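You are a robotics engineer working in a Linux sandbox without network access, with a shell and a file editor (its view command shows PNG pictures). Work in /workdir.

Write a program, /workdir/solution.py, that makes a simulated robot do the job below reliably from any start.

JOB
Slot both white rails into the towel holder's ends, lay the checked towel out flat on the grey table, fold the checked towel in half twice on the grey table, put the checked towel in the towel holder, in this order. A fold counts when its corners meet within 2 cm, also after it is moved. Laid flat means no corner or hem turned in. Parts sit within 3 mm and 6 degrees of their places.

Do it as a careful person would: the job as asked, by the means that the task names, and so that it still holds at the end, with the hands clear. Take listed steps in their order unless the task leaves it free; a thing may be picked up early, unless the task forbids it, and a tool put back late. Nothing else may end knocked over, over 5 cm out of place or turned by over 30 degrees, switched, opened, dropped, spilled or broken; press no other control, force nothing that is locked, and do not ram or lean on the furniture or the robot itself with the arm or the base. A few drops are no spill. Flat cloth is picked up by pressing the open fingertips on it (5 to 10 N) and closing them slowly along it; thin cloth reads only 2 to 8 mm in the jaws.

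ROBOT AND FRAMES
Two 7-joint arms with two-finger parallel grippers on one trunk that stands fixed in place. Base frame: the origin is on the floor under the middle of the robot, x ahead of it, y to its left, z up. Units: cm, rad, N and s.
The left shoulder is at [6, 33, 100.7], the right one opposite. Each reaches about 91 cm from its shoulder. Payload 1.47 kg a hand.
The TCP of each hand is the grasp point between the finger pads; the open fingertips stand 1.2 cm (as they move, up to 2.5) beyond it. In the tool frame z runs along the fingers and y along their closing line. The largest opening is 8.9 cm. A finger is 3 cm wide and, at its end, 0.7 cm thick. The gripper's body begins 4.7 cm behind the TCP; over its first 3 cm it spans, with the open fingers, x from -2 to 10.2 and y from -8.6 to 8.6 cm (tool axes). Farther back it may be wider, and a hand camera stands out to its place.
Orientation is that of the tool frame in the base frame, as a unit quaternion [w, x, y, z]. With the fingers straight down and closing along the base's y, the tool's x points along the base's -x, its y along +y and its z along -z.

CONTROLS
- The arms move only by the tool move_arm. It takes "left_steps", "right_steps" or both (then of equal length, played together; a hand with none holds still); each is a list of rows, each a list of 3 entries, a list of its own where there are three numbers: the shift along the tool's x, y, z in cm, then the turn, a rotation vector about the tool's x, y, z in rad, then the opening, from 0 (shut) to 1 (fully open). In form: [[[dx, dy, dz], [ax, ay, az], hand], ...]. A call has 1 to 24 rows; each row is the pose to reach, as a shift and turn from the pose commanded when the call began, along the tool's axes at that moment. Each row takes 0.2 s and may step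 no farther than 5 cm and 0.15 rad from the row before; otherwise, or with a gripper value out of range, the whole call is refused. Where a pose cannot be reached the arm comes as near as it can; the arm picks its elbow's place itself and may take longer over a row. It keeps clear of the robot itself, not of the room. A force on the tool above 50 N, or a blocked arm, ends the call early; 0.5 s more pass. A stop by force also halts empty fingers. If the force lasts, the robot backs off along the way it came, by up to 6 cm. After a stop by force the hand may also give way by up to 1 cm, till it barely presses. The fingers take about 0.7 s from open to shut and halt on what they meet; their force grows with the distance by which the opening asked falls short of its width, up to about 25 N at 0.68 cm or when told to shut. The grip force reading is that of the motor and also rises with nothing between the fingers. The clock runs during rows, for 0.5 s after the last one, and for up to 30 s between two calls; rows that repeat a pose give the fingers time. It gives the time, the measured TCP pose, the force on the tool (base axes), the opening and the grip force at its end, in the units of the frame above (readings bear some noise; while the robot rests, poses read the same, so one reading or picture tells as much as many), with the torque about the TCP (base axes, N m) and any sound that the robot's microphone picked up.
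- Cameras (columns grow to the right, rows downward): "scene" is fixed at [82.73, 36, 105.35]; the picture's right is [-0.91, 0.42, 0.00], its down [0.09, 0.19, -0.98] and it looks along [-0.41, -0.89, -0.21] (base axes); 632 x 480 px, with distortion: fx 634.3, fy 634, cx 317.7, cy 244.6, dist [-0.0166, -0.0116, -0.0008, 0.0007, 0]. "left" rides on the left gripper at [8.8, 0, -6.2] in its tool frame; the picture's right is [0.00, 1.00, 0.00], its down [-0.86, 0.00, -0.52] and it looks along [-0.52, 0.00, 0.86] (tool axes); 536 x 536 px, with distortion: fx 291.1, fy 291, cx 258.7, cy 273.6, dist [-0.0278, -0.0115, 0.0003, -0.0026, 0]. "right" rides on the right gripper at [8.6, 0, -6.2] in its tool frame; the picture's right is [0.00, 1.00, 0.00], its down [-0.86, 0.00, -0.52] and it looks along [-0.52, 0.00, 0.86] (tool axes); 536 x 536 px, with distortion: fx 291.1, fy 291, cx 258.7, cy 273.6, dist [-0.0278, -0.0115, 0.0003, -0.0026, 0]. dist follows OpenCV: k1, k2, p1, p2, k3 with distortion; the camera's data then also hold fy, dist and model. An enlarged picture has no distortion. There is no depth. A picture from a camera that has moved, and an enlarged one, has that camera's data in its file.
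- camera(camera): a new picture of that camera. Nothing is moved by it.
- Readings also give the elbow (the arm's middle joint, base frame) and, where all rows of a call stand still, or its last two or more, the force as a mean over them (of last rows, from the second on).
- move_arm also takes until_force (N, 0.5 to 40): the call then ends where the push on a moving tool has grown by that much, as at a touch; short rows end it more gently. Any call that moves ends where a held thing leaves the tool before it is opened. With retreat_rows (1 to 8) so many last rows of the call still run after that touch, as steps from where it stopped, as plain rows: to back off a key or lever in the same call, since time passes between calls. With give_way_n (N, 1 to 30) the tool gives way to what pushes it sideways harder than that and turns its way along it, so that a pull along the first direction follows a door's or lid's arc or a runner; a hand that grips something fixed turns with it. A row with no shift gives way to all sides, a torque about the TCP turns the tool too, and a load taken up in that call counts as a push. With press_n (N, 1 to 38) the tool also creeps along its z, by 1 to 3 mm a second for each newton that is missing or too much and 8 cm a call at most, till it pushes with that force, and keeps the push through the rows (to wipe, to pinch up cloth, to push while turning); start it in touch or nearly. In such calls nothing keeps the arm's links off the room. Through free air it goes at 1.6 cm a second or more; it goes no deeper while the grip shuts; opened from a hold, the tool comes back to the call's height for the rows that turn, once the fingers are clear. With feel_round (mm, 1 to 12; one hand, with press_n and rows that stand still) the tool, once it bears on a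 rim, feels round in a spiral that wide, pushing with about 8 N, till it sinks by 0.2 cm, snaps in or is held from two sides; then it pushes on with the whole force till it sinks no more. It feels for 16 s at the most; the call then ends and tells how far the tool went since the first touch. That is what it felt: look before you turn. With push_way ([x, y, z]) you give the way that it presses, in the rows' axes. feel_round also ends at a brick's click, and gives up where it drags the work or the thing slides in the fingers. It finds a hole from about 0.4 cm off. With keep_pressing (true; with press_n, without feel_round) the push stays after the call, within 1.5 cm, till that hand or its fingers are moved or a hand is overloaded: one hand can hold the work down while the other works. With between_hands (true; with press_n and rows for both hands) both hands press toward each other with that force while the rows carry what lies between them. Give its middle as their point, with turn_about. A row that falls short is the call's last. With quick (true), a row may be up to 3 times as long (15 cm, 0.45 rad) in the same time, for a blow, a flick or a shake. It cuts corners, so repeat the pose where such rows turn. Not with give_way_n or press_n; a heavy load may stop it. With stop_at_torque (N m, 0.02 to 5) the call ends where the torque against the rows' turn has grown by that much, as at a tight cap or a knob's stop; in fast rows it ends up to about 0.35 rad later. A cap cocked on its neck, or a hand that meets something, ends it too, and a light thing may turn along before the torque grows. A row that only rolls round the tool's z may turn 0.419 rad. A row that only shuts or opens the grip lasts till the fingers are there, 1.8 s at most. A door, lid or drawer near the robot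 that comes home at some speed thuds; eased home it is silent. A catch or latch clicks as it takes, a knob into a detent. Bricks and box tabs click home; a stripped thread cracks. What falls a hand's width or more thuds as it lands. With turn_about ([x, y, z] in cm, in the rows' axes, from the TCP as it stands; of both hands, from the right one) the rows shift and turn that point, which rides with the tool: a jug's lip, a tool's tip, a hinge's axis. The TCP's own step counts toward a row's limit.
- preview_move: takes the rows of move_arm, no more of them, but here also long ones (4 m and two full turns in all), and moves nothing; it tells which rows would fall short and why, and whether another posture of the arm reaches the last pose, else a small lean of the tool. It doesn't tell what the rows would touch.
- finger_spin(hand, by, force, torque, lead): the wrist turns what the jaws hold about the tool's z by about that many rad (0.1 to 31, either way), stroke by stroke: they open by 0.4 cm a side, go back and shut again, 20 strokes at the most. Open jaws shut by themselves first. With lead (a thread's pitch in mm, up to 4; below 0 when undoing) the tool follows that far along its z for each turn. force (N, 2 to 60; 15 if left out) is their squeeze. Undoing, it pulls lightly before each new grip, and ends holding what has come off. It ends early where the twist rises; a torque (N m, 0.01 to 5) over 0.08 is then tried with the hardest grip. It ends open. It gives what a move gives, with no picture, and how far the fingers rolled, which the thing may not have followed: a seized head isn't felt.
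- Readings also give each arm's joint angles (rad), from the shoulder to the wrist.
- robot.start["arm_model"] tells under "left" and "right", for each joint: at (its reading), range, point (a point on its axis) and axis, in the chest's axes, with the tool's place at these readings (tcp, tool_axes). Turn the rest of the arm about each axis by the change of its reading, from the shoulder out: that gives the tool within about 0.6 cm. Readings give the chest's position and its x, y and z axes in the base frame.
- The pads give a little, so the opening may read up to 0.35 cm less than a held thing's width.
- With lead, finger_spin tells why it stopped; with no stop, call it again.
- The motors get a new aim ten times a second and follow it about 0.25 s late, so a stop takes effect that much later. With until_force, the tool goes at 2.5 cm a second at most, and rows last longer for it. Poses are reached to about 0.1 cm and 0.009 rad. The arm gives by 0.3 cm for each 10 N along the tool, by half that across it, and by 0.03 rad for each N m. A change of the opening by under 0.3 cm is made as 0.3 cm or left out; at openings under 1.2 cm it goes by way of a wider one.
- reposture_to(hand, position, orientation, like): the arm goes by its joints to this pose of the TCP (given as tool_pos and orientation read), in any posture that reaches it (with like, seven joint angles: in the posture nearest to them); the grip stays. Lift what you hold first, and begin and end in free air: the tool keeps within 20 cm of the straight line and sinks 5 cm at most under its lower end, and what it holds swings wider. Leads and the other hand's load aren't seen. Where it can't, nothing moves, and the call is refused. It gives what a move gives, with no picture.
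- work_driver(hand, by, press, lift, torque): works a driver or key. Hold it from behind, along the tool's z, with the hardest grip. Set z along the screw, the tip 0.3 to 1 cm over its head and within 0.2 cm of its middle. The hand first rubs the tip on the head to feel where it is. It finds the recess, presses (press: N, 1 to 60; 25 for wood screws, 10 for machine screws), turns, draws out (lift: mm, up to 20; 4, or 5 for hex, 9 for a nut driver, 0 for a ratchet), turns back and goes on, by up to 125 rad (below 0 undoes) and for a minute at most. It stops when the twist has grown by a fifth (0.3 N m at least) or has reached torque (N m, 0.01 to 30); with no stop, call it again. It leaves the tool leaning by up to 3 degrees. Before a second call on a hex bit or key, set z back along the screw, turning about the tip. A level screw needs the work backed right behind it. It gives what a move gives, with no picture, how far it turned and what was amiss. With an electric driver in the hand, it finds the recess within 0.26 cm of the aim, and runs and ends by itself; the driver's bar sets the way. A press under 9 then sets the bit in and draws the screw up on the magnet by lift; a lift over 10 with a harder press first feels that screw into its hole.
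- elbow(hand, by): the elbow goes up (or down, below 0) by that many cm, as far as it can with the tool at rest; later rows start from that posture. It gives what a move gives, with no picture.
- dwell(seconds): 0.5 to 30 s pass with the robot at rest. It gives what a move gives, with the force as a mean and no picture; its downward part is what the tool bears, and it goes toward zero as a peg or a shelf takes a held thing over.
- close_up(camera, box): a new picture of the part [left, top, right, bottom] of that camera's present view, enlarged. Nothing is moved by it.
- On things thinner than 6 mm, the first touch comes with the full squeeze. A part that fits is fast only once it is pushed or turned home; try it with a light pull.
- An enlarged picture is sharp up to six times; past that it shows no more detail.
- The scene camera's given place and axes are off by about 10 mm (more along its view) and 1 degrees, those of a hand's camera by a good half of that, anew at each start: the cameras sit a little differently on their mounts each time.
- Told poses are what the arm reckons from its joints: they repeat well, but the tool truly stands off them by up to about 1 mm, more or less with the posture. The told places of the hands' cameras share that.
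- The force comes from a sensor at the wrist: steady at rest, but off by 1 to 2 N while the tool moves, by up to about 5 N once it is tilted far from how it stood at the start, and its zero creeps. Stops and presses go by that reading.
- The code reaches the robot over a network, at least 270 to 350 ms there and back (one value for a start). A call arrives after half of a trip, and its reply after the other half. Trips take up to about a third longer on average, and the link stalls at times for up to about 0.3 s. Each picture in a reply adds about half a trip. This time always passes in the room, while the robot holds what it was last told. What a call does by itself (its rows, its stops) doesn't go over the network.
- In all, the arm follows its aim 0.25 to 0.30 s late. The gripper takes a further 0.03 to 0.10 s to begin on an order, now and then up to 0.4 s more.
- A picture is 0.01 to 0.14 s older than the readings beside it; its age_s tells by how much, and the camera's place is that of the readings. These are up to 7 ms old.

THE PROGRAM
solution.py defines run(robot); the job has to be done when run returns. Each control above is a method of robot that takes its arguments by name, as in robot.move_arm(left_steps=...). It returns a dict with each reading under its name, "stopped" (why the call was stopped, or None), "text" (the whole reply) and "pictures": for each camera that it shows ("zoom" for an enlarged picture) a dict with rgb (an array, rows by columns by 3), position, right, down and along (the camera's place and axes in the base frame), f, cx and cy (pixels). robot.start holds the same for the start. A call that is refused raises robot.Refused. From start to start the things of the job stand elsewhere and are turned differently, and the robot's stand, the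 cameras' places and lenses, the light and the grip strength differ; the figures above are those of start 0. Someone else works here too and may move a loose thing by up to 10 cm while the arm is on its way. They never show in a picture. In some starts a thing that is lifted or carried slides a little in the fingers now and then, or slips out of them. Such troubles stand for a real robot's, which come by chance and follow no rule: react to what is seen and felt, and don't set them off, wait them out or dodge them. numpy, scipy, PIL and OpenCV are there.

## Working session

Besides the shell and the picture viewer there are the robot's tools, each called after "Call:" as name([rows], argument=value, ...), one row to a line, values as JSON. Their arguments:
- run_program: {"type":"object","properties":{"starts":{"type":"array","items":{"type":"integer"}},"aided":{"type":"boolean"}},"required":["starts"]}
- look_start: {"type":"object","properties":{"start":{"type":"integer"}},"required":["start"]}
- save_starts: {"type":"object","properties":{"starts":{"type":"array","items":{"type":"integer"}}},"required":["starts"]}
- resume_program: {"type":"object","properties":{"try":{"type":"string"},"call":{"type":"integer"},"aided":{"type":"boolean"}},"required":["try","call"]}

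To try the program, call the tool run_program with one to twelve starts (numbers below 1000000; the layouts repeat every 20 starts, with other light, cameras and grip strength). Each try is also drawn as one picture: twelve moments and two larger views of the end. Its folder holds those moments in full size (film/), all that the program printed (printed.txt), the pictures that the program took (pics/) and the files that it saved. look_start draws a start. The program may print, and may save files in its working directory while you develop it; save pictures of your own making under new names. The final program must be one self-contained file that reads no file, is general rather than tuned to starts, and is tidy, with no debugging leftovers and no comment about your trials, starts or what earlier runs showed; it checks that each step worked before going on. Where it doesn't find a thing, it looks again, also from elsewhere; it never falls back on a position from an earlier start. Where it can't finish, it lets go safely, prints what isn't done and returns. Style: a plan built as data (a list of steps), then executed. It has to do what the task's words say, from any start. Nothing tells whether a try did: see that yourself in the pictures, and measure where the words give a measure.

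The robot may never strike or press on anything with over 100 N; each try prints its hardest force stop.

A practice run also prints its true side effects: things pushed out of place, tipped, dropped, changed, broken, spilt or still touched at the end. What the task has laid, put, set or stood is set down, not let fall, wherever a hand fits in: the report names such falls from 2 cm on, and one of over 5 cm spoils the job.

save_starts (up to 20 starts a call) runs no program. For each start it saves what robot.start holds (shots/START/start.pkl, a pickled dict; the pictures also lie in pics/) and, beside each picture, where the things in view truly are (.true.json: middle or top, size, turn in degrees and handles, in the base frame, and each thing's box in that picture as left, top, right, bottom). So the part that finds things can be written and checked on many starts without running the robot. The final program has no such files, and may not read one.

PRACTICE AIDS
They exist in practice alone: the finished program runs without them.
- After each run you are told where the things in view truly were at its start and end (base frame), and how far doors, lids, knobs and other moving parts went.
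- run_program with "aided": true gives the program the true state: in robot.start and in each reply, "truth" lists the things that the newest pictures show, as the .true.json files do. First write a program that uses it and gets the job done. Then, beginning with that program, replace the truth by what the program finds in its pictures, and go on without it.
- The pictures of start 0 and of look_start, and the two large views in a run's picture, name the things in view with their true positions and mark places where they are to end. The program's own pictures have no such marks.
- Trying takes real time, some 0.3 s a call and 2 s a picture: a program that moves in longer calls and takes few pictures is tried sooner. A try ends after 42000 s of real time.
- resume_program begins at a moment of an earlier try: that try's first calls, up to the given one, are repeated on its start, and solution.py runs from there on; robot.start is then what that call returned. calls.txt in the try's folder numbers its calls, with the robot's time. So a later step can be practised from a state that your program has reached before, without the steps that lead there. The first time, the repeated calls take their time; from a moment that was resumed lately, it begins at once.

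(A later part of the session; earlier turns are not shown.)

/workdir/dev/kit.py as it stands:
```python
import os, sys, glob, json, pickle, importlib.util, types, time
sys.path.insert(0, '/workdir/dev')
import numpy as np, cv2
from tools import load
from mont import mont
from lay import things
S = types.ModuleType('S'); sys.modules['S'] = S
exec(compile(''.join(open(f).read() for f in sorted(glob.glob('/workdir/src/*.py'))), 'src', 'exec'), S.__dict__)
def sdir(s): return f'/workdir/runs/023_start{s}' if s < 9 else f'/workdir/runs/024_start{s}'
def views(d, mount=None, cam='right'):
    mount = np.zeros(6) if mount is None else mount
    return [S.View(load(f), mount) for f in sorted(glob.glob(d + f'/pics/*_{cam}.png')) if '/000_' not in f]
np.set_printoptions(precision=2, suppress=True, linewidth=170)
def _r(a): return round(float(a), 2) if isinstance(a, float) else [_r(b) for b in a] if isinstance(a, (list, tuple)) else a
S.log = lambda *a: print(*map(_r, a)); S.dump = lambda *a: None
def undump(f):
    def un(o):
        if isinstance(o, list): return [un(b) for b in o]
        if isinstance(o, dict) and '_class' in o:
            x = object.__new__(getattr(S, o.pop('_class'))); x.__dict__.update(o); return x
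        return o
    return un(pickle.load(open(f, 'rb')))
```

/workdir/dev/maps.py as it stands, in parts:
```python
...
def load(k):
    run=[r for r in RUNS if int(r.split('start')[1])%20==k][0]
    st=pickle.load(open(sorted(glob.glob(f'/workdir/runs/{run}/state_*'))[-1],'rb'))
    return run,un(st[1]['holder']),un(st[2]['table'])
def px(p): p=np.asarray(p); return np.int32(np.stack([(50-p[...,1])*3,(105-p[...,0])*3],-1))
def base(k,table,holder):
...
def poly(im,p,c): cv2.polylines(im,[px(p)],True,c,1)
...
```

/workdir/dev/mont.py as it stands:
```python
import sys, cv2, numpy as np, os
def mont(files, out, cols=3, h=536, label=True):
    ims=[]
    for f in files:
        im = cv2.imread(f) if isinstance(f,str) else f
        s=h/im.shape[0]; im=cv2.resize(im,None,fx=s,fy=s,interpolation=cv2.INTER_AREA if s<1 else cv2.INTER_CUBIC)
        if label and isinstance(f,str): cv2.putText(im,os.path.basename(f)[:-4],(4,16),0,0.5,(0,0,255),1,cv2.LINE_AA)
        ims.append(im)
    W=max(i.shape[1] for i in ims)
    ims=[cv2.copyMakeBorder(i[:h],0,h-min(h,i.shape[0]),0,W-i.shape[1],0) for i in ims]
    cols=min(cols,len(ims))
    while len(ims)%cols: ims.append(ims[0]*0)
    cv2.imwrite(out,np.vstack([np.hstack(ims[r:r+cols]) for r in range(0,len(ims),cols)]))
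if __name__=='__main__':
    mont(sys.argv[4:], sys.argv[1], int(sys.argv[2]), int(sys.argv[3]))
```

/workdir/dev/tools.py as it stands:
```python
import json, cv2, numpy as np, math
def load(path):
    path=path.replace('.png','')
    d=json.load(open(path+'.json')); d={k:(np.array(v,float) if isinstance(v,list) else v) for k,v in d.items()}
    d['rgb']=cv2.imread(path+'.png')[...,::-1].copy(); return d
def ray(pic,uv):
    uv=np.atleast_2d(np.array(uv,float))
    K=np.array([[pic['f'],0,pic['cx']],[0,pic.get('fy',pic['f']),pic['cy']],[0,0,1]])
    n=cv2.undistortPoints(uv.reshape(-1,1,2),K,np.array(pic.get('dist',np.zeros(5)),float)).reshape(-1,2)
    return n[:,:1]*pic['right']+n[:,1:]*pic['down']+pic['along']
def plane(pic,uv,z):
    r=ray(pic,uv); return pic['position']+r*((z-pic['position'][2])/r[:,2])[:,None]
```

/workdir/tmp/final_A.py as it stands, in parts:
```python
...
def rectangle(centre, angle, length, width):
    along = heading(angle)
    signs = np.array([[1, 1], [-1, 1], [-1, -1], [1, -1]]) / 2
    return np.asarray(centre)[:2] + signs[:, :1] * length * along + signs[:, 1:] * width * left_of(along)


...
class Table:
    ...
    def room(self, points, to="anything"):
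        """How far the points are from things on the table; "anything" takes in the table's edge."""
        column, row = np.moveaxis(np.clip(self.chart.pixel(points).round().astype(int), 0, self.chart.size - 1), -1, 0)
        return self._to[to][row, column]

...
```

```bash
cd /workdir/dev; cat maps.py | head -30; cat > z4.py <<'EOF'
from kit import *
import maps
def un(o):
    if isinstance(o,list): return [un(b) for b in o]
    if isinstance(o,dict) and '_class' in o:
        x=object.__new__(getattr(S,o['_class'])); x.__dict__.update({k:un(v) for k,v in o.items() if k!='_class'}); return x
    return o
ims=[]
for s,pts in ((368,[(88.8,17.1),(83.2,13.6),(46.2,22.1),(42.8,27.4)]),(365,[(84.3,5.5),(81,2.5)]),(363,[(82.8,7),(78.7,3.5)])):
    st=pickle.load(open(sorted(glob.glob(f'/workdir/runs/111_start{s}/state_*'))[-1],'rb'))
    im=maps.base(s%20,un(st[2]['table']),un(st[1]['holder'])); lane=un(st[2]['lane'])
    maps.poly(im,S.rectangle(lane.centre,lane.angle,47.5,33.3),(0,160,0)); cv2.polylines(im,[maps.px([np.array(p) for p in pts])],False,(0,0,255),1); ims.append(im)
    print(s,lane.centre,lane.angle,[un(st[2]['table']).room(np.array(p),'tall things') for p in pts])
cv2.imwrite('/workdir/tmp/m.png',np.hstack(ims))
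EOF
python3 z4.py
```

```text
"""top maps with lane/landing/gate: python3 maps.py layout..."""
from kit import *
import math, json
S.log=lambda *a:None
RUNS="059_start200 059_start201 059_start202 059_start203 056_start164 057_start185 059_start206 059_start207 059_start208 059_start209 057_start190 059_start211 057_start192 059_start213 059_start214 057_start195 056_start177 053_start158 057_start199".split()
def un(o):
    if isinstance(o,list): return [un(b) for b in o]
    if isinstance(o,dict) and '_class' in o:
        x=object.__new__(getattr(S,o['_class'])); x.__dict__.update({k:un(v) for k,v in o.items() if k!='_class'}); return x
    return o
def load(k):
    run=[r for r in RUNS if int(r.split('start')[1])%20==k][0]
    st=pickle.load(open(sorted(glob.glob(f'/workdir/runs/{run}/state_*'))[-1],'rb'))
    return run,un(st[1]['holder']),un(st[2]['table'])
def px(p): p=np.asarray(p); return np.int32(np.stack([(50-p[...,1])*3,(105-p[...,0])*3],-1))
def base(k,table,holder):
    g=np.moveaxis(np.indices((300,400)),0,-1); pts=np.stack([105-g[...,0]/3,50-g[...,1]/3],-1)
    im=np.full((300,400,3),255,np.uint8)
    im[table.room(pts)<0]=(200,200,200); im[table.room(pts,'tall things')<0]=(120,120,220)
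    for f in glob.glob(f'/workdir/shots/{k}/pics/*.true.json'):
        for t in json.load(open(f))['things']:
            if t['name']=='laundry tub': cv2.polylines(im,[px(S.rectangle(t['centre'],math.radians(t['yaw']),*t['size'][:2]))],True,(0,0,160),1)
    cv2.polylines(im,[px(S.rectangle(holder.centre,holder.angle,34,23))],True,(0,80,160),2)
    cv2.putText(im,str(k),(5,20),0,.7,(0,0,0),2)
    return im
def poly(im,p,c): cv2.polylines(im,[px(p)],True,c,1)
if __name__=='__main__':
    ims=[]
    for k in map(int,sys.argv[1:]):
        run,holder,table=load(k); im=base(k,table,holder)
368 [63.    5.57] -0.20943951023931956 [np.float64(9.340770846134703), np.float64(11.40175425099138), np.float64(28.044607324760317), np.float64(29.832867780352597)]
365 [57.   -9.35] -0.06981317007977318 [np.float64(4.743416490252569), np.float64(7.5)]
363 [55.   -7.74] -0.06981317007977318 [np.float64(18.607794065928395), np.float64(17.327723451163457)]
```

```bash
cd /workdir; wc -l src/*.py; cat src/60_towel.py
```

```text
    76 src/00_head.py
   250 src/10_arms.py
   146 src/20_view.py
   282 src/30_holder.py
   312 src/40_rails.py
   269 src/50_cloth.py
   548 src/60_towel.py
   228 src/70_folds.py
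   181 src/80_stow.py
    92 src/90_plan.py
  2384 total
# ---------------------------------------------------------------- spreading the towel

SIDE = {"left": 1, "right": -1}
PRESS = 7.0
PINCH_GAP, PINCH_DEPTH, PINCH_INSET = 4.3, 4.1, 1.7
CORNER_DEPTH = {"left": 3.3, "right": PINCH_DEPTH}
HOVER_Z = TABLE_Z + 9
CORNER_DROP, HEM_DROP = 52.0, 47.0
CLOSEST_LOW, CLOSEST_HIGH, UPRIGHT_REACH, LEANING_REACH = 22.0, 13.0, 70.5, 85.0
EASY_TWIST, DRAG_HALF, BLUNT, EAR = 1.7, 14.0, 0.95, 1.2
PEEL = ((4, 5), (11, 8), (19, 6), (24, 3.5), (19, 7), (11, 9), (4, 6), (0.8, 2))
EMPTY, ONE_LAYER, ONE_FOLD, MANY_LAYERS = 0.07, 0.09, 0.17, 0.65
CAMERAS_INWARD = {"left": PI / 2, "right": 3 * PI / 2}
Needs = collections.namedtuple("Needs", "turns zones spans")
LANE = Needs((-0.05, 0.55), (("anything", 5, (24, 24, 17, 17)), ("low things", 6, (24, 24, 17, 17)), ("tall things", 2, (9, 28, 19, 19))),
             ((SHOULDER["left"], (22, 12), 46, 74), (SHOULDER["right"], (22, -12), 46, 74)))


class TowelHands:
    """The ways in which the hands take cloth up and let it go. turns holds each hand's yaw against the way ahead."""

    def __init__(self, arms):
        self.arms = arms
        self.turns = dict.fromkeys(HANDS, PI)

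    def pair(self, spot, half, height, lean=0.0, gap=0.0):
        """Both hands side by side across a spot, their fingertips so high over the table.

        They lean ahead alike: by the given angle, or as far as the reach of either needs.
        """
        points, way = {hand: at_height(spot.at(0, SIDE[hand] * half), TABLE_Z + height) for hand in HANDS}, heading(spot.angle)
        needed = max(lean_to_reach(hand, points[hand] + [0, 0, 2.5], way=way) @ way for hand in HANDS)
        return {hand: fingertips_at(hand, points[hand], spot.angle + self.turns[hand], gap, max(lean, min(needed, 0.8)) * way)
                for hand in HANDS}

    def work_jaws(self, hands, gaps, rise=0.0, **options):
        """Takes the jaws through these openings; opening jaws keep their tips at one height."""
        start = {hand: (self.arms.pos(hand) + [0, 0, rise], self.arms.axes(hand)) for hand in hands}
        self.arms.play([{hand: (pos + axes[:, 2] * max(tip_length(gaps[0]) - tip_length(gap), 0), axes, gap)
                         for hand, (pos, axes) in start.items()} for gap in gaps], **options)

    def descend(self, leg, ground=TABLE_Z):
        """Lowers the hands to the cloth; they stop where they meet something."""
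        if not self.arms.go(leg, step=1.2, until_force=8) and max(self.arms.fingertips(hand)[2] for hand in leg) > ground + 3:
            self.raise_hands(leg)
            raise Missed("the fingers met something on their way to the towel")

    @staticmethod
    def over(places, z, gap):
        """The leg that has the fingertips at this height over their places, each a point and a yaw."""
        return {hand: fingertips_at(hand, at_height(point, z), yaw, gap) for hand, (point, yaw) in places.items()}

    def touch_down(self, places, gap, ground=TABLE_Z):
        self.arms.go(self.over(places, HOVER_Z, gap), rest=1)
        self.descend(self.over(places, TABLE_Z + 0.4, gap), ground)

    def pinch(self, places, gap, least=ONE_FOLD, most=math.inf, ground=TABLE_Z):
        """Presses the open fingertips on the cloth and closes them along it."""
        arms = self.arms
        self.touch_down(places, gap, ground)
        self.work_jaws(places, [gap, *np.linspace(gap, 1.4, 6), 0.0], press_n=PRESS)
        log("pinch", [(hand, arms.fingertips(hand), arms.width(hand), arms.force(hand)[2], arms.here(hand).lean) for hand in places])
        if any(excess(arms.width(hand), least, most) for hand in places):
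            self.unpinch(places, gap, HOVER_Z)
            raise Missed("a pinch caught too little cloth or too much")
        arms.holding |= set(places)

    def unpinch(self, hands, gap, z=HOVER_Z + 6):
        """Opens the jaws while they press, which draws the pinched ridge flat again, and lifts the hands."""
        self.arms.holding -= set(hands)
        self.work_jaws(hands, [0.0] * 3 + [*np.linspace(1.4, gap, 7), gap], press_n=PRESS)
        self.raise_hands(hands, z)

    def move(self, *legs, **options):
        """Moves with cloth in the jaws, and makes sure that it is still there."""
        whole_way = self.arms.go(*legs, **options)
        log("  moved", self.arms.readings["t"], [(hand, self.arms.fingertips(hand), self.arms.width(hand)) for hand in sorted(self.arms.holding)])
        if any(self.arms.width(hand) < EMPTY for hand in self.arms.holding):
            raise Slipped("the towel has left the jaws")
        return whole_way

    def release(self, hands):
        self.arms.holding -= set(hands)
        self.arms.go({hand: self.arms.shifted(hand, 0, PINCH_GAP) for hand in hands})
        self.raise_hands(hands)

    def raise_hands(self, hands, z=HOVER_Z + 6):
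        arms = self.arms
        arms.go({hand: arms.shifted(hand, np.array([0, 0, max(0.0, z - arms.fingertips(hand)[2])])) for hand in hands})

    def swing(self, stroke, rows=6):
        """Swings the hanging towel by this stroke and back, in so many rows, so that corners caught in its folds fall out."""
        start = {hand: (self.arms.pos(hand), self.arms.axes(hand)) for hand in self.arms.holding}
        self.arms.play([{hand: (pos + at_height(stroke * (1 - math.cos(phase)) / 2, 0), axes, 0.0) for hand, (pos, axes) in start.items()}
                        for phase in np.arange(1, 3 * rows + 1) * 2 * PI / rows], quick=True)
        self.arms.settle(1.0)


class Spreader(TowelHands):
    """Finds the towel, opens it out and lays it flat.

    As long as they are known, hems is the way along which its hems lie, and top_corner a true corner that lies on top.
    ears holds the ways in which those corners point that were tucked under before the towel was turned over.
    """

    def __init__(self, arms, eye):
        super().__init__(arms)
        self.eye = eye
        self.holder = self.table = self.lane = self.where = self.cloth = self.half = self.hems = self.top_corner = None
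        self.strung_out = self.hem_near = False
        self.ears = []

    def survey(self, holder):
        """Finds the towel and the free part of the table, and chooses the lane in which it is to lie."""
        middle = np.array([52.0, holder.centre[1] + 40])
        views = [self.eye.look(middle + [0, aside], 55) for aside in (-10, 14)]
        self.holder, self.table = holder, Table(views, middle, holder)
        self.lane = next(self.table.spots(*LANE))
        self.where = self.lane.centre

    def follow(self, holder):
        """Surveys the table afresh if the holder has been moved."""
        if np.linalg.norm(holder.to_world(BOX_CORNERS * HOLDER_SIZE)[:, None] - self.holder.to_world(BOX_CORNERS * HOLDER_SIZE), axis=2).min(1).max() > 1.5:
            self.survey(holder)

    def observe(self, distance=46, z=CLOTH_Z):
        """The whole towel as seen from above; it is looked for all round where it was last."""
        self.arms.park(["left"])
        others = [self.lane.centre, self.holder.centre[:2], self.lane.at(-10, 25), self.lane.at(20), self.lane.at(-20)]
        for _ in range(8):
            try:
                view = self.eye.look(self.where, distance)
                cloth = Cloth(view, self.where, self.table.edge, z)
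                dump("cloth", (view, self.where))
            except Trouble:
                if not others:
                    raise
                self.where, distance = others.pop(0), 55
                continue
            self.where = cloth.centre
            if not len(cloth.cut_at):
                self.cloth = cloth
                log("cloth", cloth.centre, cloth.area, [round(c.flaw, 1) for c in cloth.corners()[:4]])
                return cloth
            self.where, distance = 0.8 * cloth.centre + 0.2 * cloth.cut_at.mean(0), min(distance + 5, 58)
        raise Trouble("the towel could not be brought into view")

    def glance(self, point, height):
        """The towel near a point, seen from the right while the left hand holds it."""
        self.arms.go({"right": fingertips_at("right", at_height(point + [0, -2], TABLE_Z + height), PI / 2, FULL_GAP)}, rest=1)
        view = self.eye.snap()
        dump("cloth", (view, point))
        truth()
        return Cloth(view, point, self.table.edge)

    def corner_grips(self, hand, corner, extra):
        """The ways to pinch a corner, each a cost, a point, a yaw and the turn that then points the cloth at the other hand.

        The jaws close along an edge, as the weave runs.
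        """
        lane, lead, other = self.lane, corner.inward, self.arms.here(HANDS[hand == "left"])
        if hand == "right":
            lead = max([lead, *corner.edges], key=lambda way: way @ (self.arms.fingertips("left")[:2] - corner.tip))
        for (along, across), half_turns in itertools.product((corner.edges, corner.edges[::-1]), (0, 1)):
            point = corner.tip + (CORNER_DEPTH[hand] + extra / 2) * along + (PINCH_INSET + extra) * across
            yaw = nearest_turn(angle_of(along) - PI / 2 + half_turns * PI, easy_yaw(hand, point), 2 * PI)
            aim = fingertips_at(hand, at_height(point, TABLE_Z), yaw, PINCH_GAP)
            tight = 1 - self.table.room(Spot(point, yaw).border(10.5, 4, 7.5, 7.5), "tall things").min()
            far = stretch(hand, aim.pos, orientation(yaw, aim.lean)) - WRIST_RANGE
            crowded = 12 - math.dist(point - LENS[0] * heading(yaw), other.pos[:2] - LENS[0] * heading(other.yaw))
            easy = easy_yaw(hand, lane.at(-8, SIDE[hand] * 14))
            wanted = nearest_turn(yaw + lane.angle - SIDE[hand] * PI / 2 - angle_of(lead), easy if hand == "left" else yaw, 2 * PI)
            held = np.clip(wanted, easy - EASY_TWIST, easy + EASY_TWIST)
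            yield (0.15 * (yaw - easy_yaw(hand, point))**2 + 12 * abs(aim.lean @ along) +
                   1.5 * aim.lean @ aim.lean + max(tight, 0) + max(far, 0) + max(crowded, 0) / 3 + max(2 - self.table.room(point), 0) +
                   abs(wanted - held) + 0.3 * abs(along @ lead)), point, yaw, held - lane.angle

    def pinch_corner(self, hand, find_corners, complaint):
        """Pinches the handiest corner that is found, and gives it. After a miss it looks again, tries another way and asks less of the grip."""
        tried = []
        for extra, least, most in ((0.0, ONE_FOLD, MANY_LAYERS), (0.0, ONE_LAYER, MANY_LAYERS), (1.2, ONE_LAYER, math.inf)):
            ways = [(2 * corner.flaw + cost + sum(4 * math.cos(yaw - old_yaw)**2 + 1 for old, old_yaw in tried if math.dist(old, point) < 7),
                     corner, point, yaw, turn)
                    for corner in find_corners() for cost, point, yaw, turn in self.corner_grips(hand, corner, extra)]
            if not ways:
                raise Trouble(complaint)
            corner, point, yaw, self.turns[hand] = min(ways, key=lambda way: way[0])[1:]
            log("grip", hand, point, yaw, self.turns[hand])
            with contextlib.suppress(Missed, OutOfReach):
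                self.pinch({hand: (point, yaw)}, PINCH_GAP, least, most)
                return corner
            self.raise_hands([hand])
            tried.append((point, yaw))
        raise Trouble("the towel's corner cannot be pinched")

    def tips(self, hand, point, height):
        return {hand: fingertips_at(hand, at_height(point, TABLE_Z + height), self.lane.angle + self.turns[hand], 0.0)}

    def abreast(self, ahead, half, height):
        return self.pair(self.lane.moved(ahead), half, height)

    def distances(self, spot, half):
        """How far the hands would be from their shoulders, on either side of a spot."""
        return [np.linalg.norm(spot.at(0, SIDE[hand] * half) - SHOULDER[hand][:2]) for hand in HANDS]

    def nearest(self, ahead, half, least):
        """The place along the lane, no nearer than ahead, that keeps both hands so far from their shoulders."""
        while min(self.distances(self.lane.moved(ahead), half)) < least:
            ahead += 1
        return ahead

    def fetch(self, cloth):
        """Brings a towel that lies in or by the holder back to the lane, if possible by a corner."""
        arms, top = self.arms, self.top_corner
        points, depth = cloth.chart.points[cloth.mask], ndimage.distance_transform_edt(cloth.mask)[cloth.mask] * cloth.chart.cell
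        to_rim = abs((abs(self.holder.to_local(at_height(points, TABLE_Z))[:, :2]) - [SLOT_OFFSET - 2, HOLDER_SIZE[1] / 2]).max(1))
        if top:
            merit = 3 * np.minimum(to_rim, 3.8) - np.linalg.norm(points - top.tip - [PINCH_INSET + 0.3, PINCH_DEPTH] @ top.edges, axis=1)
        else:
            merit = np.minimum(to_rim, 8) + np.minimum(depth, 4)
        point, self.hems, self.top_corner = points[np.argmax(merit)], None, None
        self.pinch({"right": (point, closing_yaw("right", point, heading(self.holder.angle)))}, PINCH_GAP if top else 6.0, ground=RIM_Z)
        self.turns["right"] = PI
        self.move({"right": arms.shifted("right", at_height((cloth.centre - point) / 2, 48))}, self.tips("right", self.lane.at(-5, -5), 55), step=3)
        self.put_down()

    def heap_corners(self):
        """The corners of the towel as it lies. If it has been strung out, the end that hung lowest is a true one."""
        cloth = self.observe()
        if self.top_corner and cloth.gap_to(self.top_corner.tip) > 3:
            self.top_corner = None
        if (abs(self.holder.to_local(at_height(cloth.centre, TABLE_Z))[:2]) < HOLDER_SIZE[:2] / 2 + 6).all():
            self.fetch(cloth)
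            cloth = self.observe()
        self.arms.park(["right"])
        if self.top_corner:
            return [self.top_corner]
        corners, tail = cloth.corners(), cloth.tip_toward(-heading(self.lane.angle))
        return corners + [replace(tail, flaw=min(tail.flaw, 0.4) if self.strung_out else 9.0)]

    def take_corner(self):
        """Takes a corner with the left hand, and notes whether its hem will hang on the robot's side of the diagonal."""
        if "left" in self.arms.holding:
            return
        edges = self.pinch_corner("left", self.heap_corners, "no corner of the towel is in sight").edges
        self.hem_near = self.hems is not None and abs(edges[0] @ self.hems) > abs(edges[1] @ self.hems)
        log("hem near", self.hem_near, self.hems)
        self.strung_out, self.hems, self.top_corner = False, None, None

    def swing_by_corner(self, hand):
        middle = self.lane.at(-6)
        stroke = 24 * SIDE[hand] * left_of(outward(hand, middle))
        self.move({hand: self.arms.shifted(hand, np.array([0, 0, 12]))}, self.tips(hand, middle - stroke / 2, CORNER_DROP + 5), step=3, rest=1)
        self.swing(stroke)

    def take_diagonal(self):
< truncated lines 269-285 >
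...2), step=3)
        self.move(self.pair(spot, 26, 32), step=0.5, until_force=4)
        span = np.linalg.norm(self.arms.fingertips("left") - self.arms.fingertips("right"))
        log("taut", span, self.arms.force("left"), self.arms.force("right"))
        return span / 2 - 0.5

    def lay_flaps(self, spot, way):
        """Lays the two corners that hang between the hands on the table, and frees the right hand.

        They point ahead (way 1) or back (-1), so that the one that ends the left hand's hem lies on top.
        """
        line = spot.moved(0, self.half - 24.5)
        self.move(self.pair(line.moved(8), self.half, 37), step=2.5, rest=1)
        self.arms.settle()
        self.swing(-9 * heading(line.angle), 4)
        self.move(self.pair(line.moved(16 * way), self.half, 33), step=2, rest=2)
        self.arms.settle()
        self.move(*[self.pair(line.moved(ahead * way), self.half, height) for ahead, height in ((-5, 22), (-16, 11))], step=2.5)
        with contextlib.suppress(OutOfReach):
            self.move({**self.tips("left", spot.at(-15 * way, 24), 12 - way), **self.tips("right", spot.at(-17 * way, -11), 2)}, step=2.5)
        self.release(["right"])

    def take_hem(self):
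        """Stretches the diagonal, and then trades the right hand's corner for the one next to the left hand's.

        If only the other corner lies open, the left hand lets go, so that the work can start afresh from that one.
        """
        spot, way = self.lane.moved(self.nearest(-21, 11, CLOSEST_LOW) + 17), -1 if self.hem_near else 1

        def next_corner():
            corners = self.glance(spot.at(2 * way, 3), 30).corners()
            log("flaps", [(np.round(spot.locate(c.tip), 1), c.flaw) for c in corners[:5]])
            found = [corner for corner in corners if corner.flaw < 4 and math.dist(spot.locate(corner.tip) * np.array([0.7, 1]), (way, 9)) < 8.5]
            if not found and corners and corners[0].flaw < 1:
                self.move({"left": self.arms.shifted("left", [0, 0, TABLE_Z + 2 - self.arms.fingertips("left")[2]])}, step=2)
                self.release(["left"])
                self.hems = heading(spot.angle + 0.6 * way)
            return found

        self.half = self.tauten(spot.moved(-2))
        if self.half > TOWEL_WIDTH / 2:
            self.lay_flaps(spot, way)
            self.pinch_corner("right", next_corner, "no corner lies next to the held one")
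            self.half = self.tauten(spot.moved(-2))
        if excess(self.half, TOWEL_WIDTH / 2 - 7, TOWEL_WIDTH / 2):
            raise Trouble("the corners in hand do not end one hem")

    def hang(self):
        """Lifts the towel clear by both hands and swings it out."""
        self.move(self.abreast(self.nearest(-24, self.half, CLOSEST_LOW) + 14, self.half, HEM_DROP + 2), step=3, rest=1)
        self.swing(-14 * heading(self.lane.angle))

    def lay_back(self):
        """Lays the towel down toward the robot, so that its free hem lies open; the rest piles up at the lane's near end."""
        half, lane = self.half, self.lane
        self.hang()
        start = self.farthest(half, 73)
        run = min(start - 20 - self.nearest(-26, half, CLOSEST_LOW), 36)
        path = [(start - 20, 38), (start - 20 - run, 38 - run), (start - 20 - run + min(36 - run, 6), 2)]
        self.move(self.abreast(start, half, HEM_DROP), step=2.5, rest=3)
        self.arms.settle()
        self.move(*[self.abreast(ahead, half, height) for ahead, height in path], step=2.5)
        self.release(HANDS)
        self.where, self.hems = lane.at(start - 17 - run / 2), left_of(heading(lane.angle))

    def drag(self, spot, half, distance):
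        """Presses the closed fingertips on the cloth beside a spot, and draws it so far ahead."""
        def over(ahead, height, wider=0):
            return self.pair(spot.moved(ahead), half + wider, height)

        if max(self.distances(spot.moved(max(distance, 0)), half)) > LEANING_REACH:
            raise Missed("the towel cannot be drawn so far")
        self.turns = dict(CAMERAS_INWARD)
        self.arms.go(over(-5, 20, 3), over(0, 7), rest=1)
        self.descend(over(0, 0.4))
        self.arms.go(*[over(ahead, 0.1) for ahead in [0, 0, *np.linspace(0, distance, min(8 + round(abs(distance)), 22))]], press_n=PRESS)
        log("dragged", [(hand, self.arms.fingertips(hand), self.arms.force(hand), self.arms.here(hand).lean) for hand in HANDS])
        self.raise_hands(HANDS)
        self.where = self.where + distance * heading(spot.angle)

    def farthest(self, half, reach):
        """The last place along the lane that keeps both hands within this reach of their shoulders."""
        return max(ahead for ahead in range(-20, 27) if max(self.distances(self.lane.moved(ahead), half)) < reach)

    def lay_away(self, aside):
        """Lays the towel down away from the robot, and undoes the pinches by opening the jaws while they press.

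        aside is how far the middle between the hands lies to the left of the towel's.
        """
        def at(ahead, height, lean=0.0):
            return self.pair(self.lane.moved(ahead, aside), self.half, height, lean)

        start = self.nearest(-33, self.half, CLOSEST_HIGH)
        end = min(self.farthest(self.half, UPRIGHT_REACH - 2), max(start + 47, 15))
        self.move(at(start, 45), step=2, rest=3)
        self.move(at(start + 2, 42), at(start + 14, 36.5), at(end - 1, 3.2, 0.6), step=2.5)
        self.arms.holding.clear()
        self.arms.go(at(end - 1.6, 0.6, 0.6), at(end, 0.5, 0.45), at(end, 0.4), step=0.8)
        self.unpinch(HANDS, PINCH_GAP + 0.5)
        self.where = self.lane.at(end - 19)

    def inset(self, cloth, hem, hand):
        """How far from the towel's side a hand pinches the hem: farther in if that corner is turned in or lies by something."""
        corner = hem.moved(0, SIDE[hand] * TOWEL_WIDTH / 2)
        for inset in PINCH_INSET + np.array([0, 2.7, 4.7])[int(cloth.gap_to(corner.centre) > 1.2):]:
            if self.table.room(corner.moved(-PINCH_DEPTH, -SIDE[hand] * inset).border(4, 4, 1.5, 1.5), "low things").min() > 0.9:
                break
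        return inset

    def take_far_hem(self):
        """Lifts the towel by its far hem; gives how far the middle between the hands lies to the left of the hem's.

        A hem beyond the upright hands' reach is drawn nearer first.
        """
        for _ in range(4):
            hem = self.cloth.hem_toward(heading(self.lane.angle))
            if hem is None:
                raise Trouble("the towel's far hem does not lie open")
            insets = {hand: self.inset(self.cloth, hem, hand) for hand in HANDS}
            aside = (insets["right"] - insets["left"]) / 2
            spot, half = hem.moved(-PINCH_DEPTH, aside), (TOWEL_WIDTH - sum(insets.values())) / 2
            self.half, self.turns = half - 0.2, dict(CAMERAS_INWARD)
            beyond = max(self.distances(spot, half)) - UPRIGHT_REACH
            log("relay", hem.centre, hem.angle, insets, beyond)
            if beyond > 0:
                self.drag(hem.moved(-15), DRAG_HALF - 1.5, -1.1 * beyond - 3)
            else:
                self.arms.go(self.pair(spot.moved(-5), half + 2, 20, gap=PINCH_GAP))
                with contextlib.suppress(Missed):
                    self.pinch({hand: (spot.at(0, SIDE[hand] * half), spot.angle + self.turns[hand]) for hand in HANDS}, PINCH_GAP)
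                    self.move(self.pair(spot.moved(-5), self.half, 12), step=3)
                    return aside
            self.observe()
        raise Trouble("the towel's far hem cannot be pinched")

    def relay(self):
        """Takes the towel by its far hem and lays it out."""
        aside = self.take_far_hem()
        self.hang()
        self.lay_away(aside)

    def turn_over(self):
        """Lays the towel down on its other face, so that what was tucked under comes to lie on top."""
        log("turn over")
        self.ears = [2 * self.lane.angle + PI - spot.angle for spot in self.blunt_corners()]
        self.take_far_hem()
        self.lay_back()

    def far_hem(self):
        """The middle of the laid towel's far hem, facing outward, and how far a part of that hem lags behind."""
        cloth = self.cloth
        right, left = sorted(sorted(cloth.quadrangle()[0], key=lambda corner: self.lane.locate(corner)[0])[2:],
                             key=lambda corner: self.lane.locate(corner)[1])
        hem = Spot((left + right) / 2, angle_of(left - right) - PI / 2)
        right, *between, left = (cloth.outline[np.argsort(np.linalg.norm(cloth.outline - hem.at(0, aside), axis=1))[:20]].mean(0)
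                                 for aside in np.linspace(-DRAG_HALF, DRAG_HALF, 9))
        hem = Spot((left + right) / 2, angle_of(left - right) - PI / 2)
        if math.cos(hem.angle - self.lane.angle) < 0.9:
            raise Missed("the towel lies askew")
        log("far hem", hem.centre, hem.angle, np.linalg.norm(left - right), [hem.locate(point)[0] for point in between])
        return hem, -min(hem.locate(point)[0] for point in between)

    def smooth(self):
        """Draws the towel straight, and to the middle of the lane, by the very edge of its far hem."""
        hem = self.far_hem()[0]
        slack = TOWEL_LENGTH - side_lengths(self.cloth.quadrangle()[0])[::2].min()
        short = TOWEL_LENGTH / 2 - self.lane.locate(hem.centre)[0]
        log("smooth", slack, short)
        self.drag(hem.moved(-0.8), DRAG_HALF, np.clip(max(short, slack + 2), 3, 16))

    def uncurl(self):
        """If a part of the far hem stands up, draws the towel back, so that it falls over outward."""
        hem, lag = self.far_hem()
        if lag > 0.55:
            self.drag(hem.moved(-15), DRAG_HALF - 1.5, -4.5)
        else:
            self.smooth()

    def turn_out(self, spot, run):
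        """Passes a fingertip outward closely over a corner, which lays over a tip that is turned in on top.

        If that tip still stands, the jaws take it and peel the corner back by it, which bends it the other way.
        """
        def cost(hand, yaw):
            room = self.table.room(Spot(spot.centre, yaw).border(10.5, 4, 7.5, 7.5), "tall things").min()
            return (excess(math.dist(spot.centre, SHOULDER[hand][:2]), 30, UPRIGHT_REACH - 5) + max(1 - room, 0) +
                    abs(nearest_turn(yaw - easy_yaw(hand, spot.centre), 0, 2 * PI)))

        hand, yaw = min(itertools.product(HANDS, (spot.angle + PI / 2, spot.angle - PI / 2)), key=lambda way: cost(*way))

        def over(inward, height, gap=0.0):
            return {hand: fingertips_at(hand, at_height(spot.at(-inward), TABLE_Z + height), yaw, gap)}

        self.arms.park([HANDS[hand == "left"]])
        with contextlib.suppress(OutOfReach):
            self.arms.go(over(run, 15), over(run, 5))
            self.descend(over(run, 0.7))
            log("flick", hand, spot.centre, run, self.arms.fingertips(hand), self.arms.here(hand).lean)
            self.arms.go(over(0.6, 0.7), step=0.6, until_force=5)
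            self.arms.go(over(0.6, 2.5), over(EAR, 2.5, 3.5), rest=2)
            self.descend(over(EAR, 0.35, 3.5))
            self.arms.go(*[over(EAR, 0.35, gap) for gap in (2.8, 2.1, 1.4, 0.0)], rest=2)
            log("ear", self.arms.fingertips(hand), self.arms.width(hand))
            if self.arms.width(hand) > 0.05:
                self.arms.go(*[over(*stage) for stage in PEEL], step=2, rest=1)
                log("peeled", self.arms.width(hand))
        self.release([hand])

    def blunt_corners(self):
        """Those corners of the laid towel that look blunt or are known to be bent, each facing outward."""
        corners = self.cloth.quadrangle()[0]
        spots = [Spot(corner, angle_of(unit(corner - before) + unit(corner - after)))
                 for corner, before, after in zip(corners, np.roll(corners, 1, 0), np.roll(corners, -1, 0))]
        return [spot for spot in spots
                if BLUNT - 0.1 < self.cloth.gap_to(spot.centre) < 5 or any(math.cos(spot.angle - way) > 0.8 for way in self.ears)]

    def touch_up(self):
        """Turns out the blunt corners; if there are none, it draws the towel straight once more."""
        spots, self.ears = self.blunt_corners(), []
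        for spot in spots:
            self.turn_out(spot, 2.5 + 2 * self.cloth.gap_to(spot.centre))
        if not spots:
            self.uncurl()

    def is_flat(self):
        corners, stray = self.observe().quadrangle()
        truth()
        log("flat?", side_lengths(corners), stray, [self.cloth.gap_to(corner) for corner in corners], corners.ravel())
        return stray < BLUNT and (abs(side_lengths(corners) - [TOWEL_LENGTH + 0.15, TOWEL_WIDTH] * 2) < [0.65, 0.9] * 2).all()

    def lay_flat(self):
        """Lays the towel down and smooths it, again and again, till it is seen to be flat."""
        remedies = ([self.relay, self.uncurl, self.smooth, self.touch_up, self.touch_up, self.turn_over] * 3)[:-1]
        self.ears = []
        while not self.is_flat() or self.ears:
            if not remedies:
                raise Trouble("the towel does not come to lie flat")
            with contextlib.suppress(Missed):
                remedies.pop(0)()

    def string_out(self, hand):
        """Lays the towel that hangs from this hand along the lane, so that its lowest end lies open."""
        start = self.nearest(-27, 0, CLOSEST_LOW)
        end = max(ahead for ahead in range(-20, 21) if np.linalg.norm(self.lane.at(ahead) - SHOULDER[hand][:2]) < 82)
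        self.swing_by_corner(hand)
        self.move(self.tips(hand, self.lane.at(start), CORNER_DROP + 4), step=2.5, rest=3)
        self.move(*[self.tips(hand, self.lane.at(ahead), height)
                    for ahead, height in ((start + 2, CORNER_DROP), (start + 18, CORNER_DROP - 7), (end, 2.5))], step=2.5)
        self.strung_out, self.hems = True, None

    def put_down(self):
        """Frees the hands. If one still holds the towel, it first strings it out in the lane."""
        arms = self.arms
        keepers = [hand for hand in HANDS if hand in arms.holding and arms.width(hand) > EMPTY][:1]
        arms.holding = set(keepers)
        others = [hand for hand in HANDS if hand not in keepers]
        self.where, self.top_corner, self.turns = self.lane.centre, None, dict.fromkeys(HANDS, PI)
        with contextlib.suppress(OutOfReach):
            self.release(others)
        arms.park(others)
        for hand in keepers:
            with contextlib.suppress(Slipped, OutOfReach):
                self.string_out(hand)
            self.release([hand])
        arms.park(keepers)

    def keep_corner(self):
        """Frees the hands; but if the towel has only slipped from the right one, the left keeps its corner."""
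        arms = self.arms
        if arms.holding == set(HANDS) and arms.width("right") < EMPTY < arms.width("left"):
            self.release(["right"])
            arms.park(["right"])
        else:
            self.put_down()
```

```bash
cd /workdir; cat src/90_plan.py; cat src/00_head.py; cat dev/build.sh
```

```text
# ---------------------------------------------------------------- the plan

PATIENCE, TRIES = 2400.0, 24
FAILED_FITS = (ValueError, IndexError, cv2.error)


@dataclass
class Step:
    """act raises Trouble unless it has worked. The hands are then freed, and the work goes back to a named step.

    Where back_to names several, they take turns from one failure to the next.
    """
    name: str
    act: Callable
    free_hands: Callable
    back_to: list


def clear_away(arms):
    """Opens both hands and takes them away from the work."""
    arms.holding.clear()
    arms.go({hand: arms.shifted(hand, 0, FULL_GAP) for hand in HANDS})
    arms.park()


def make_plan(arms):
    eye = Eye(arms)
    work, spreader = HolderWork(arms, eye), Spreader(arms, eye)
    folder = Folder(arms, spreader)
    stower = Stower(arms, folder, work)
    clear, put_down = partial(clear_away, arms), spreader.put_down
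    log(keep(arms, eye, work, spreader, folder, stower))
    aside, rails, survey = "take the hands aside", "find the rails", "find room on the table"
    hang, flat, stowed = "take the towel by a corner", "lay the towel flat", "see that it lies folded in the holder"
    half, quarter = "see that the first fold meets", "see that the second fold meets"
    return [
        Step(aside, arms.park, clear, [aside]),
        Step("calibrate the camera", work.calibrate, clear, [aside]),
        Step(rails, work.inspect, clear, [rails]),
        Step("slot the first rail", partial(work.fill, 1), clear, [rails]),
        Step("slot the second rail", partial(work.fill, 2), clear, [rails]),
        Step(survey, lambda: spreader.survey(work.holder), clear, [survey]),
        Step(hang, spreader.take_corner, put_down, [hang]),
        Step("take the opposite corner", spreader.take_diagonal, put_down, [hang]),
        Step("take it by a hem", spreader.take_hem, spreader.keep_corner, [hang]),
        Step("lay it down by that hem", spreader.lay_back, spreader.keep_corner, [hang]),
        Step(flat, spreader.lay_flat, put_down, [hang]),
        Step("pinch its middle", folder.pinch_single, put_down, [flat]),
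        Step("fold it in half", partial(folder.fold, FIRST_FOLD), put_down, [hang]),
        Step(half, partial(folder.check, HALF), clear, [half, hang]),
        Step("pinch its new middle", folder.pinch_double, put_down, [half, hang]),
        Step("fold it in half again", partial(folder.fold, SECOND_FOLD), put_down, [hang]),
        Step("look at the holder again", stower.confirm_holder, clear, [rails]),
        Step(quarter, partial(folder.check, QUARTER), clear, [quarter, hang]),
        Step("slide the folded towel up to the holder", stower.line_up, clear, [quarter]),
        Step("gather its closed edge", stower.scoop, clear, [quarter]),
        Step("draw it into the holder", stower.tow, put_down, [quarter]),
        Step(stowed, stower.check, clear, [stowed, hang]),
        Step("take the hands clear", clear, clear, [stowed]),
    ]


def execute(plan, arms):
    """Works through the plan; gives the steps that are left undone."""
    names, failures, index = [step.name for step in plan], collections.Counter(), 0
    while index < len(plan):
        step = plan[index]
        try:
            log(begin(step))
            step.act()
            index += 1
        except (Trouble, *FAILED_FITS) as trouble:
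            print(f"Could not {step.name}: {trouble}.")
            log("TROUBLE", repr(trouble))
            with contextlib.suppress(Trouble):
                step.free_hands()
            index = names.index(step.back_to[failures[step.name] % len(step.back_to)])
            failures[step.name] += 1
            if failures[step.name] == TRIES or arms.readings["t"] > PATIENCE:
                break
    return plan[index:]


def run(robot):
    arms = Arms(robot)
    undone = execute(make_plan(arms), arms)
    if undone:
        with contextlib.suppress(Trouble):
            clear_away(arms)
        print("Not done: " + "; ".join(step.name for step in undone) + ".")
    else:
        print("The rails are slotted, and the folded towel is in the holder.")
"""Slot two rails into a towel holder, spread a towel, fold it twice and lay it in the holder.

Lengths are in cm, angles in rad, forces in N; places are in the robot's base frame.
"""
import collections
import contextlib
import itertools
import math
from dataclasses import dataclass, replace
from functools import partial
from typing import Callable

import cv2
import numpy as np
from scipy import ndimage, optimize
from scipy.spatial.transform import Rotation

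PI = math.pi
HANDS = ("left", "right")
TABLE_Z = 74.0


class Trouble(Exception):
    """A step did not go as planned."""


class Slipped(Trouble):
    """A hand has lost what it held."""


class Missed(Trouble):
    """The jaws have shut without what they were to take."""


class OutOfReach(Trouble):
    """An arm has stopped short of its pose."""


def unit(v):
    v = np.asarray(v, float)
    return v / np.linalg.norm(v)


def heading(angle):
    return np.array([math.cos(angle), math.sin(angle)])


def angle_of(v):
    return math.atan2(v[1], v[0])


def left_of(v):
    return np.array([-v[1], v[0]])


def at_height(xy, z):
    xy = np.asarray(xy, float)[..., :2]
    return np.concatenate([xy, np.full(xy.shape[:-1] + (1,), float(z))], axis=-1)


def nearest_turn(angle, near, period=PI):
    """The angle, give or take whole periods, that lies closest to near."""
    return angle + period * round((near - angle) / period)


def excess(value, least, most):
    """How far a value lies outside a range."""
    return abs(value - np.clip(value, least, most))


def rectangle(centre, angle, length, width):
    along = heading(angle)
    signs = np.array([[1, 1], [-1, 1], [-1, -1], [1, -1]]) / 2
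    return np.asarray(centre)[:2] + signs[:, :1] * length * along + signs[:, 1:] * width * left_of(along)


#!/bin/bash
# build.sh [dev files appended] | final
cd /workdir
if [ "$1" == final ]; then cat src/*.py | grep -v -E '^\s*(log|dump|truth)\(' > solution.py; else cat src/*.py dev/log.py $@ > solution.py; fi
python3 -c "import ast;ast.parse(open('solution.py').read())"; date
```

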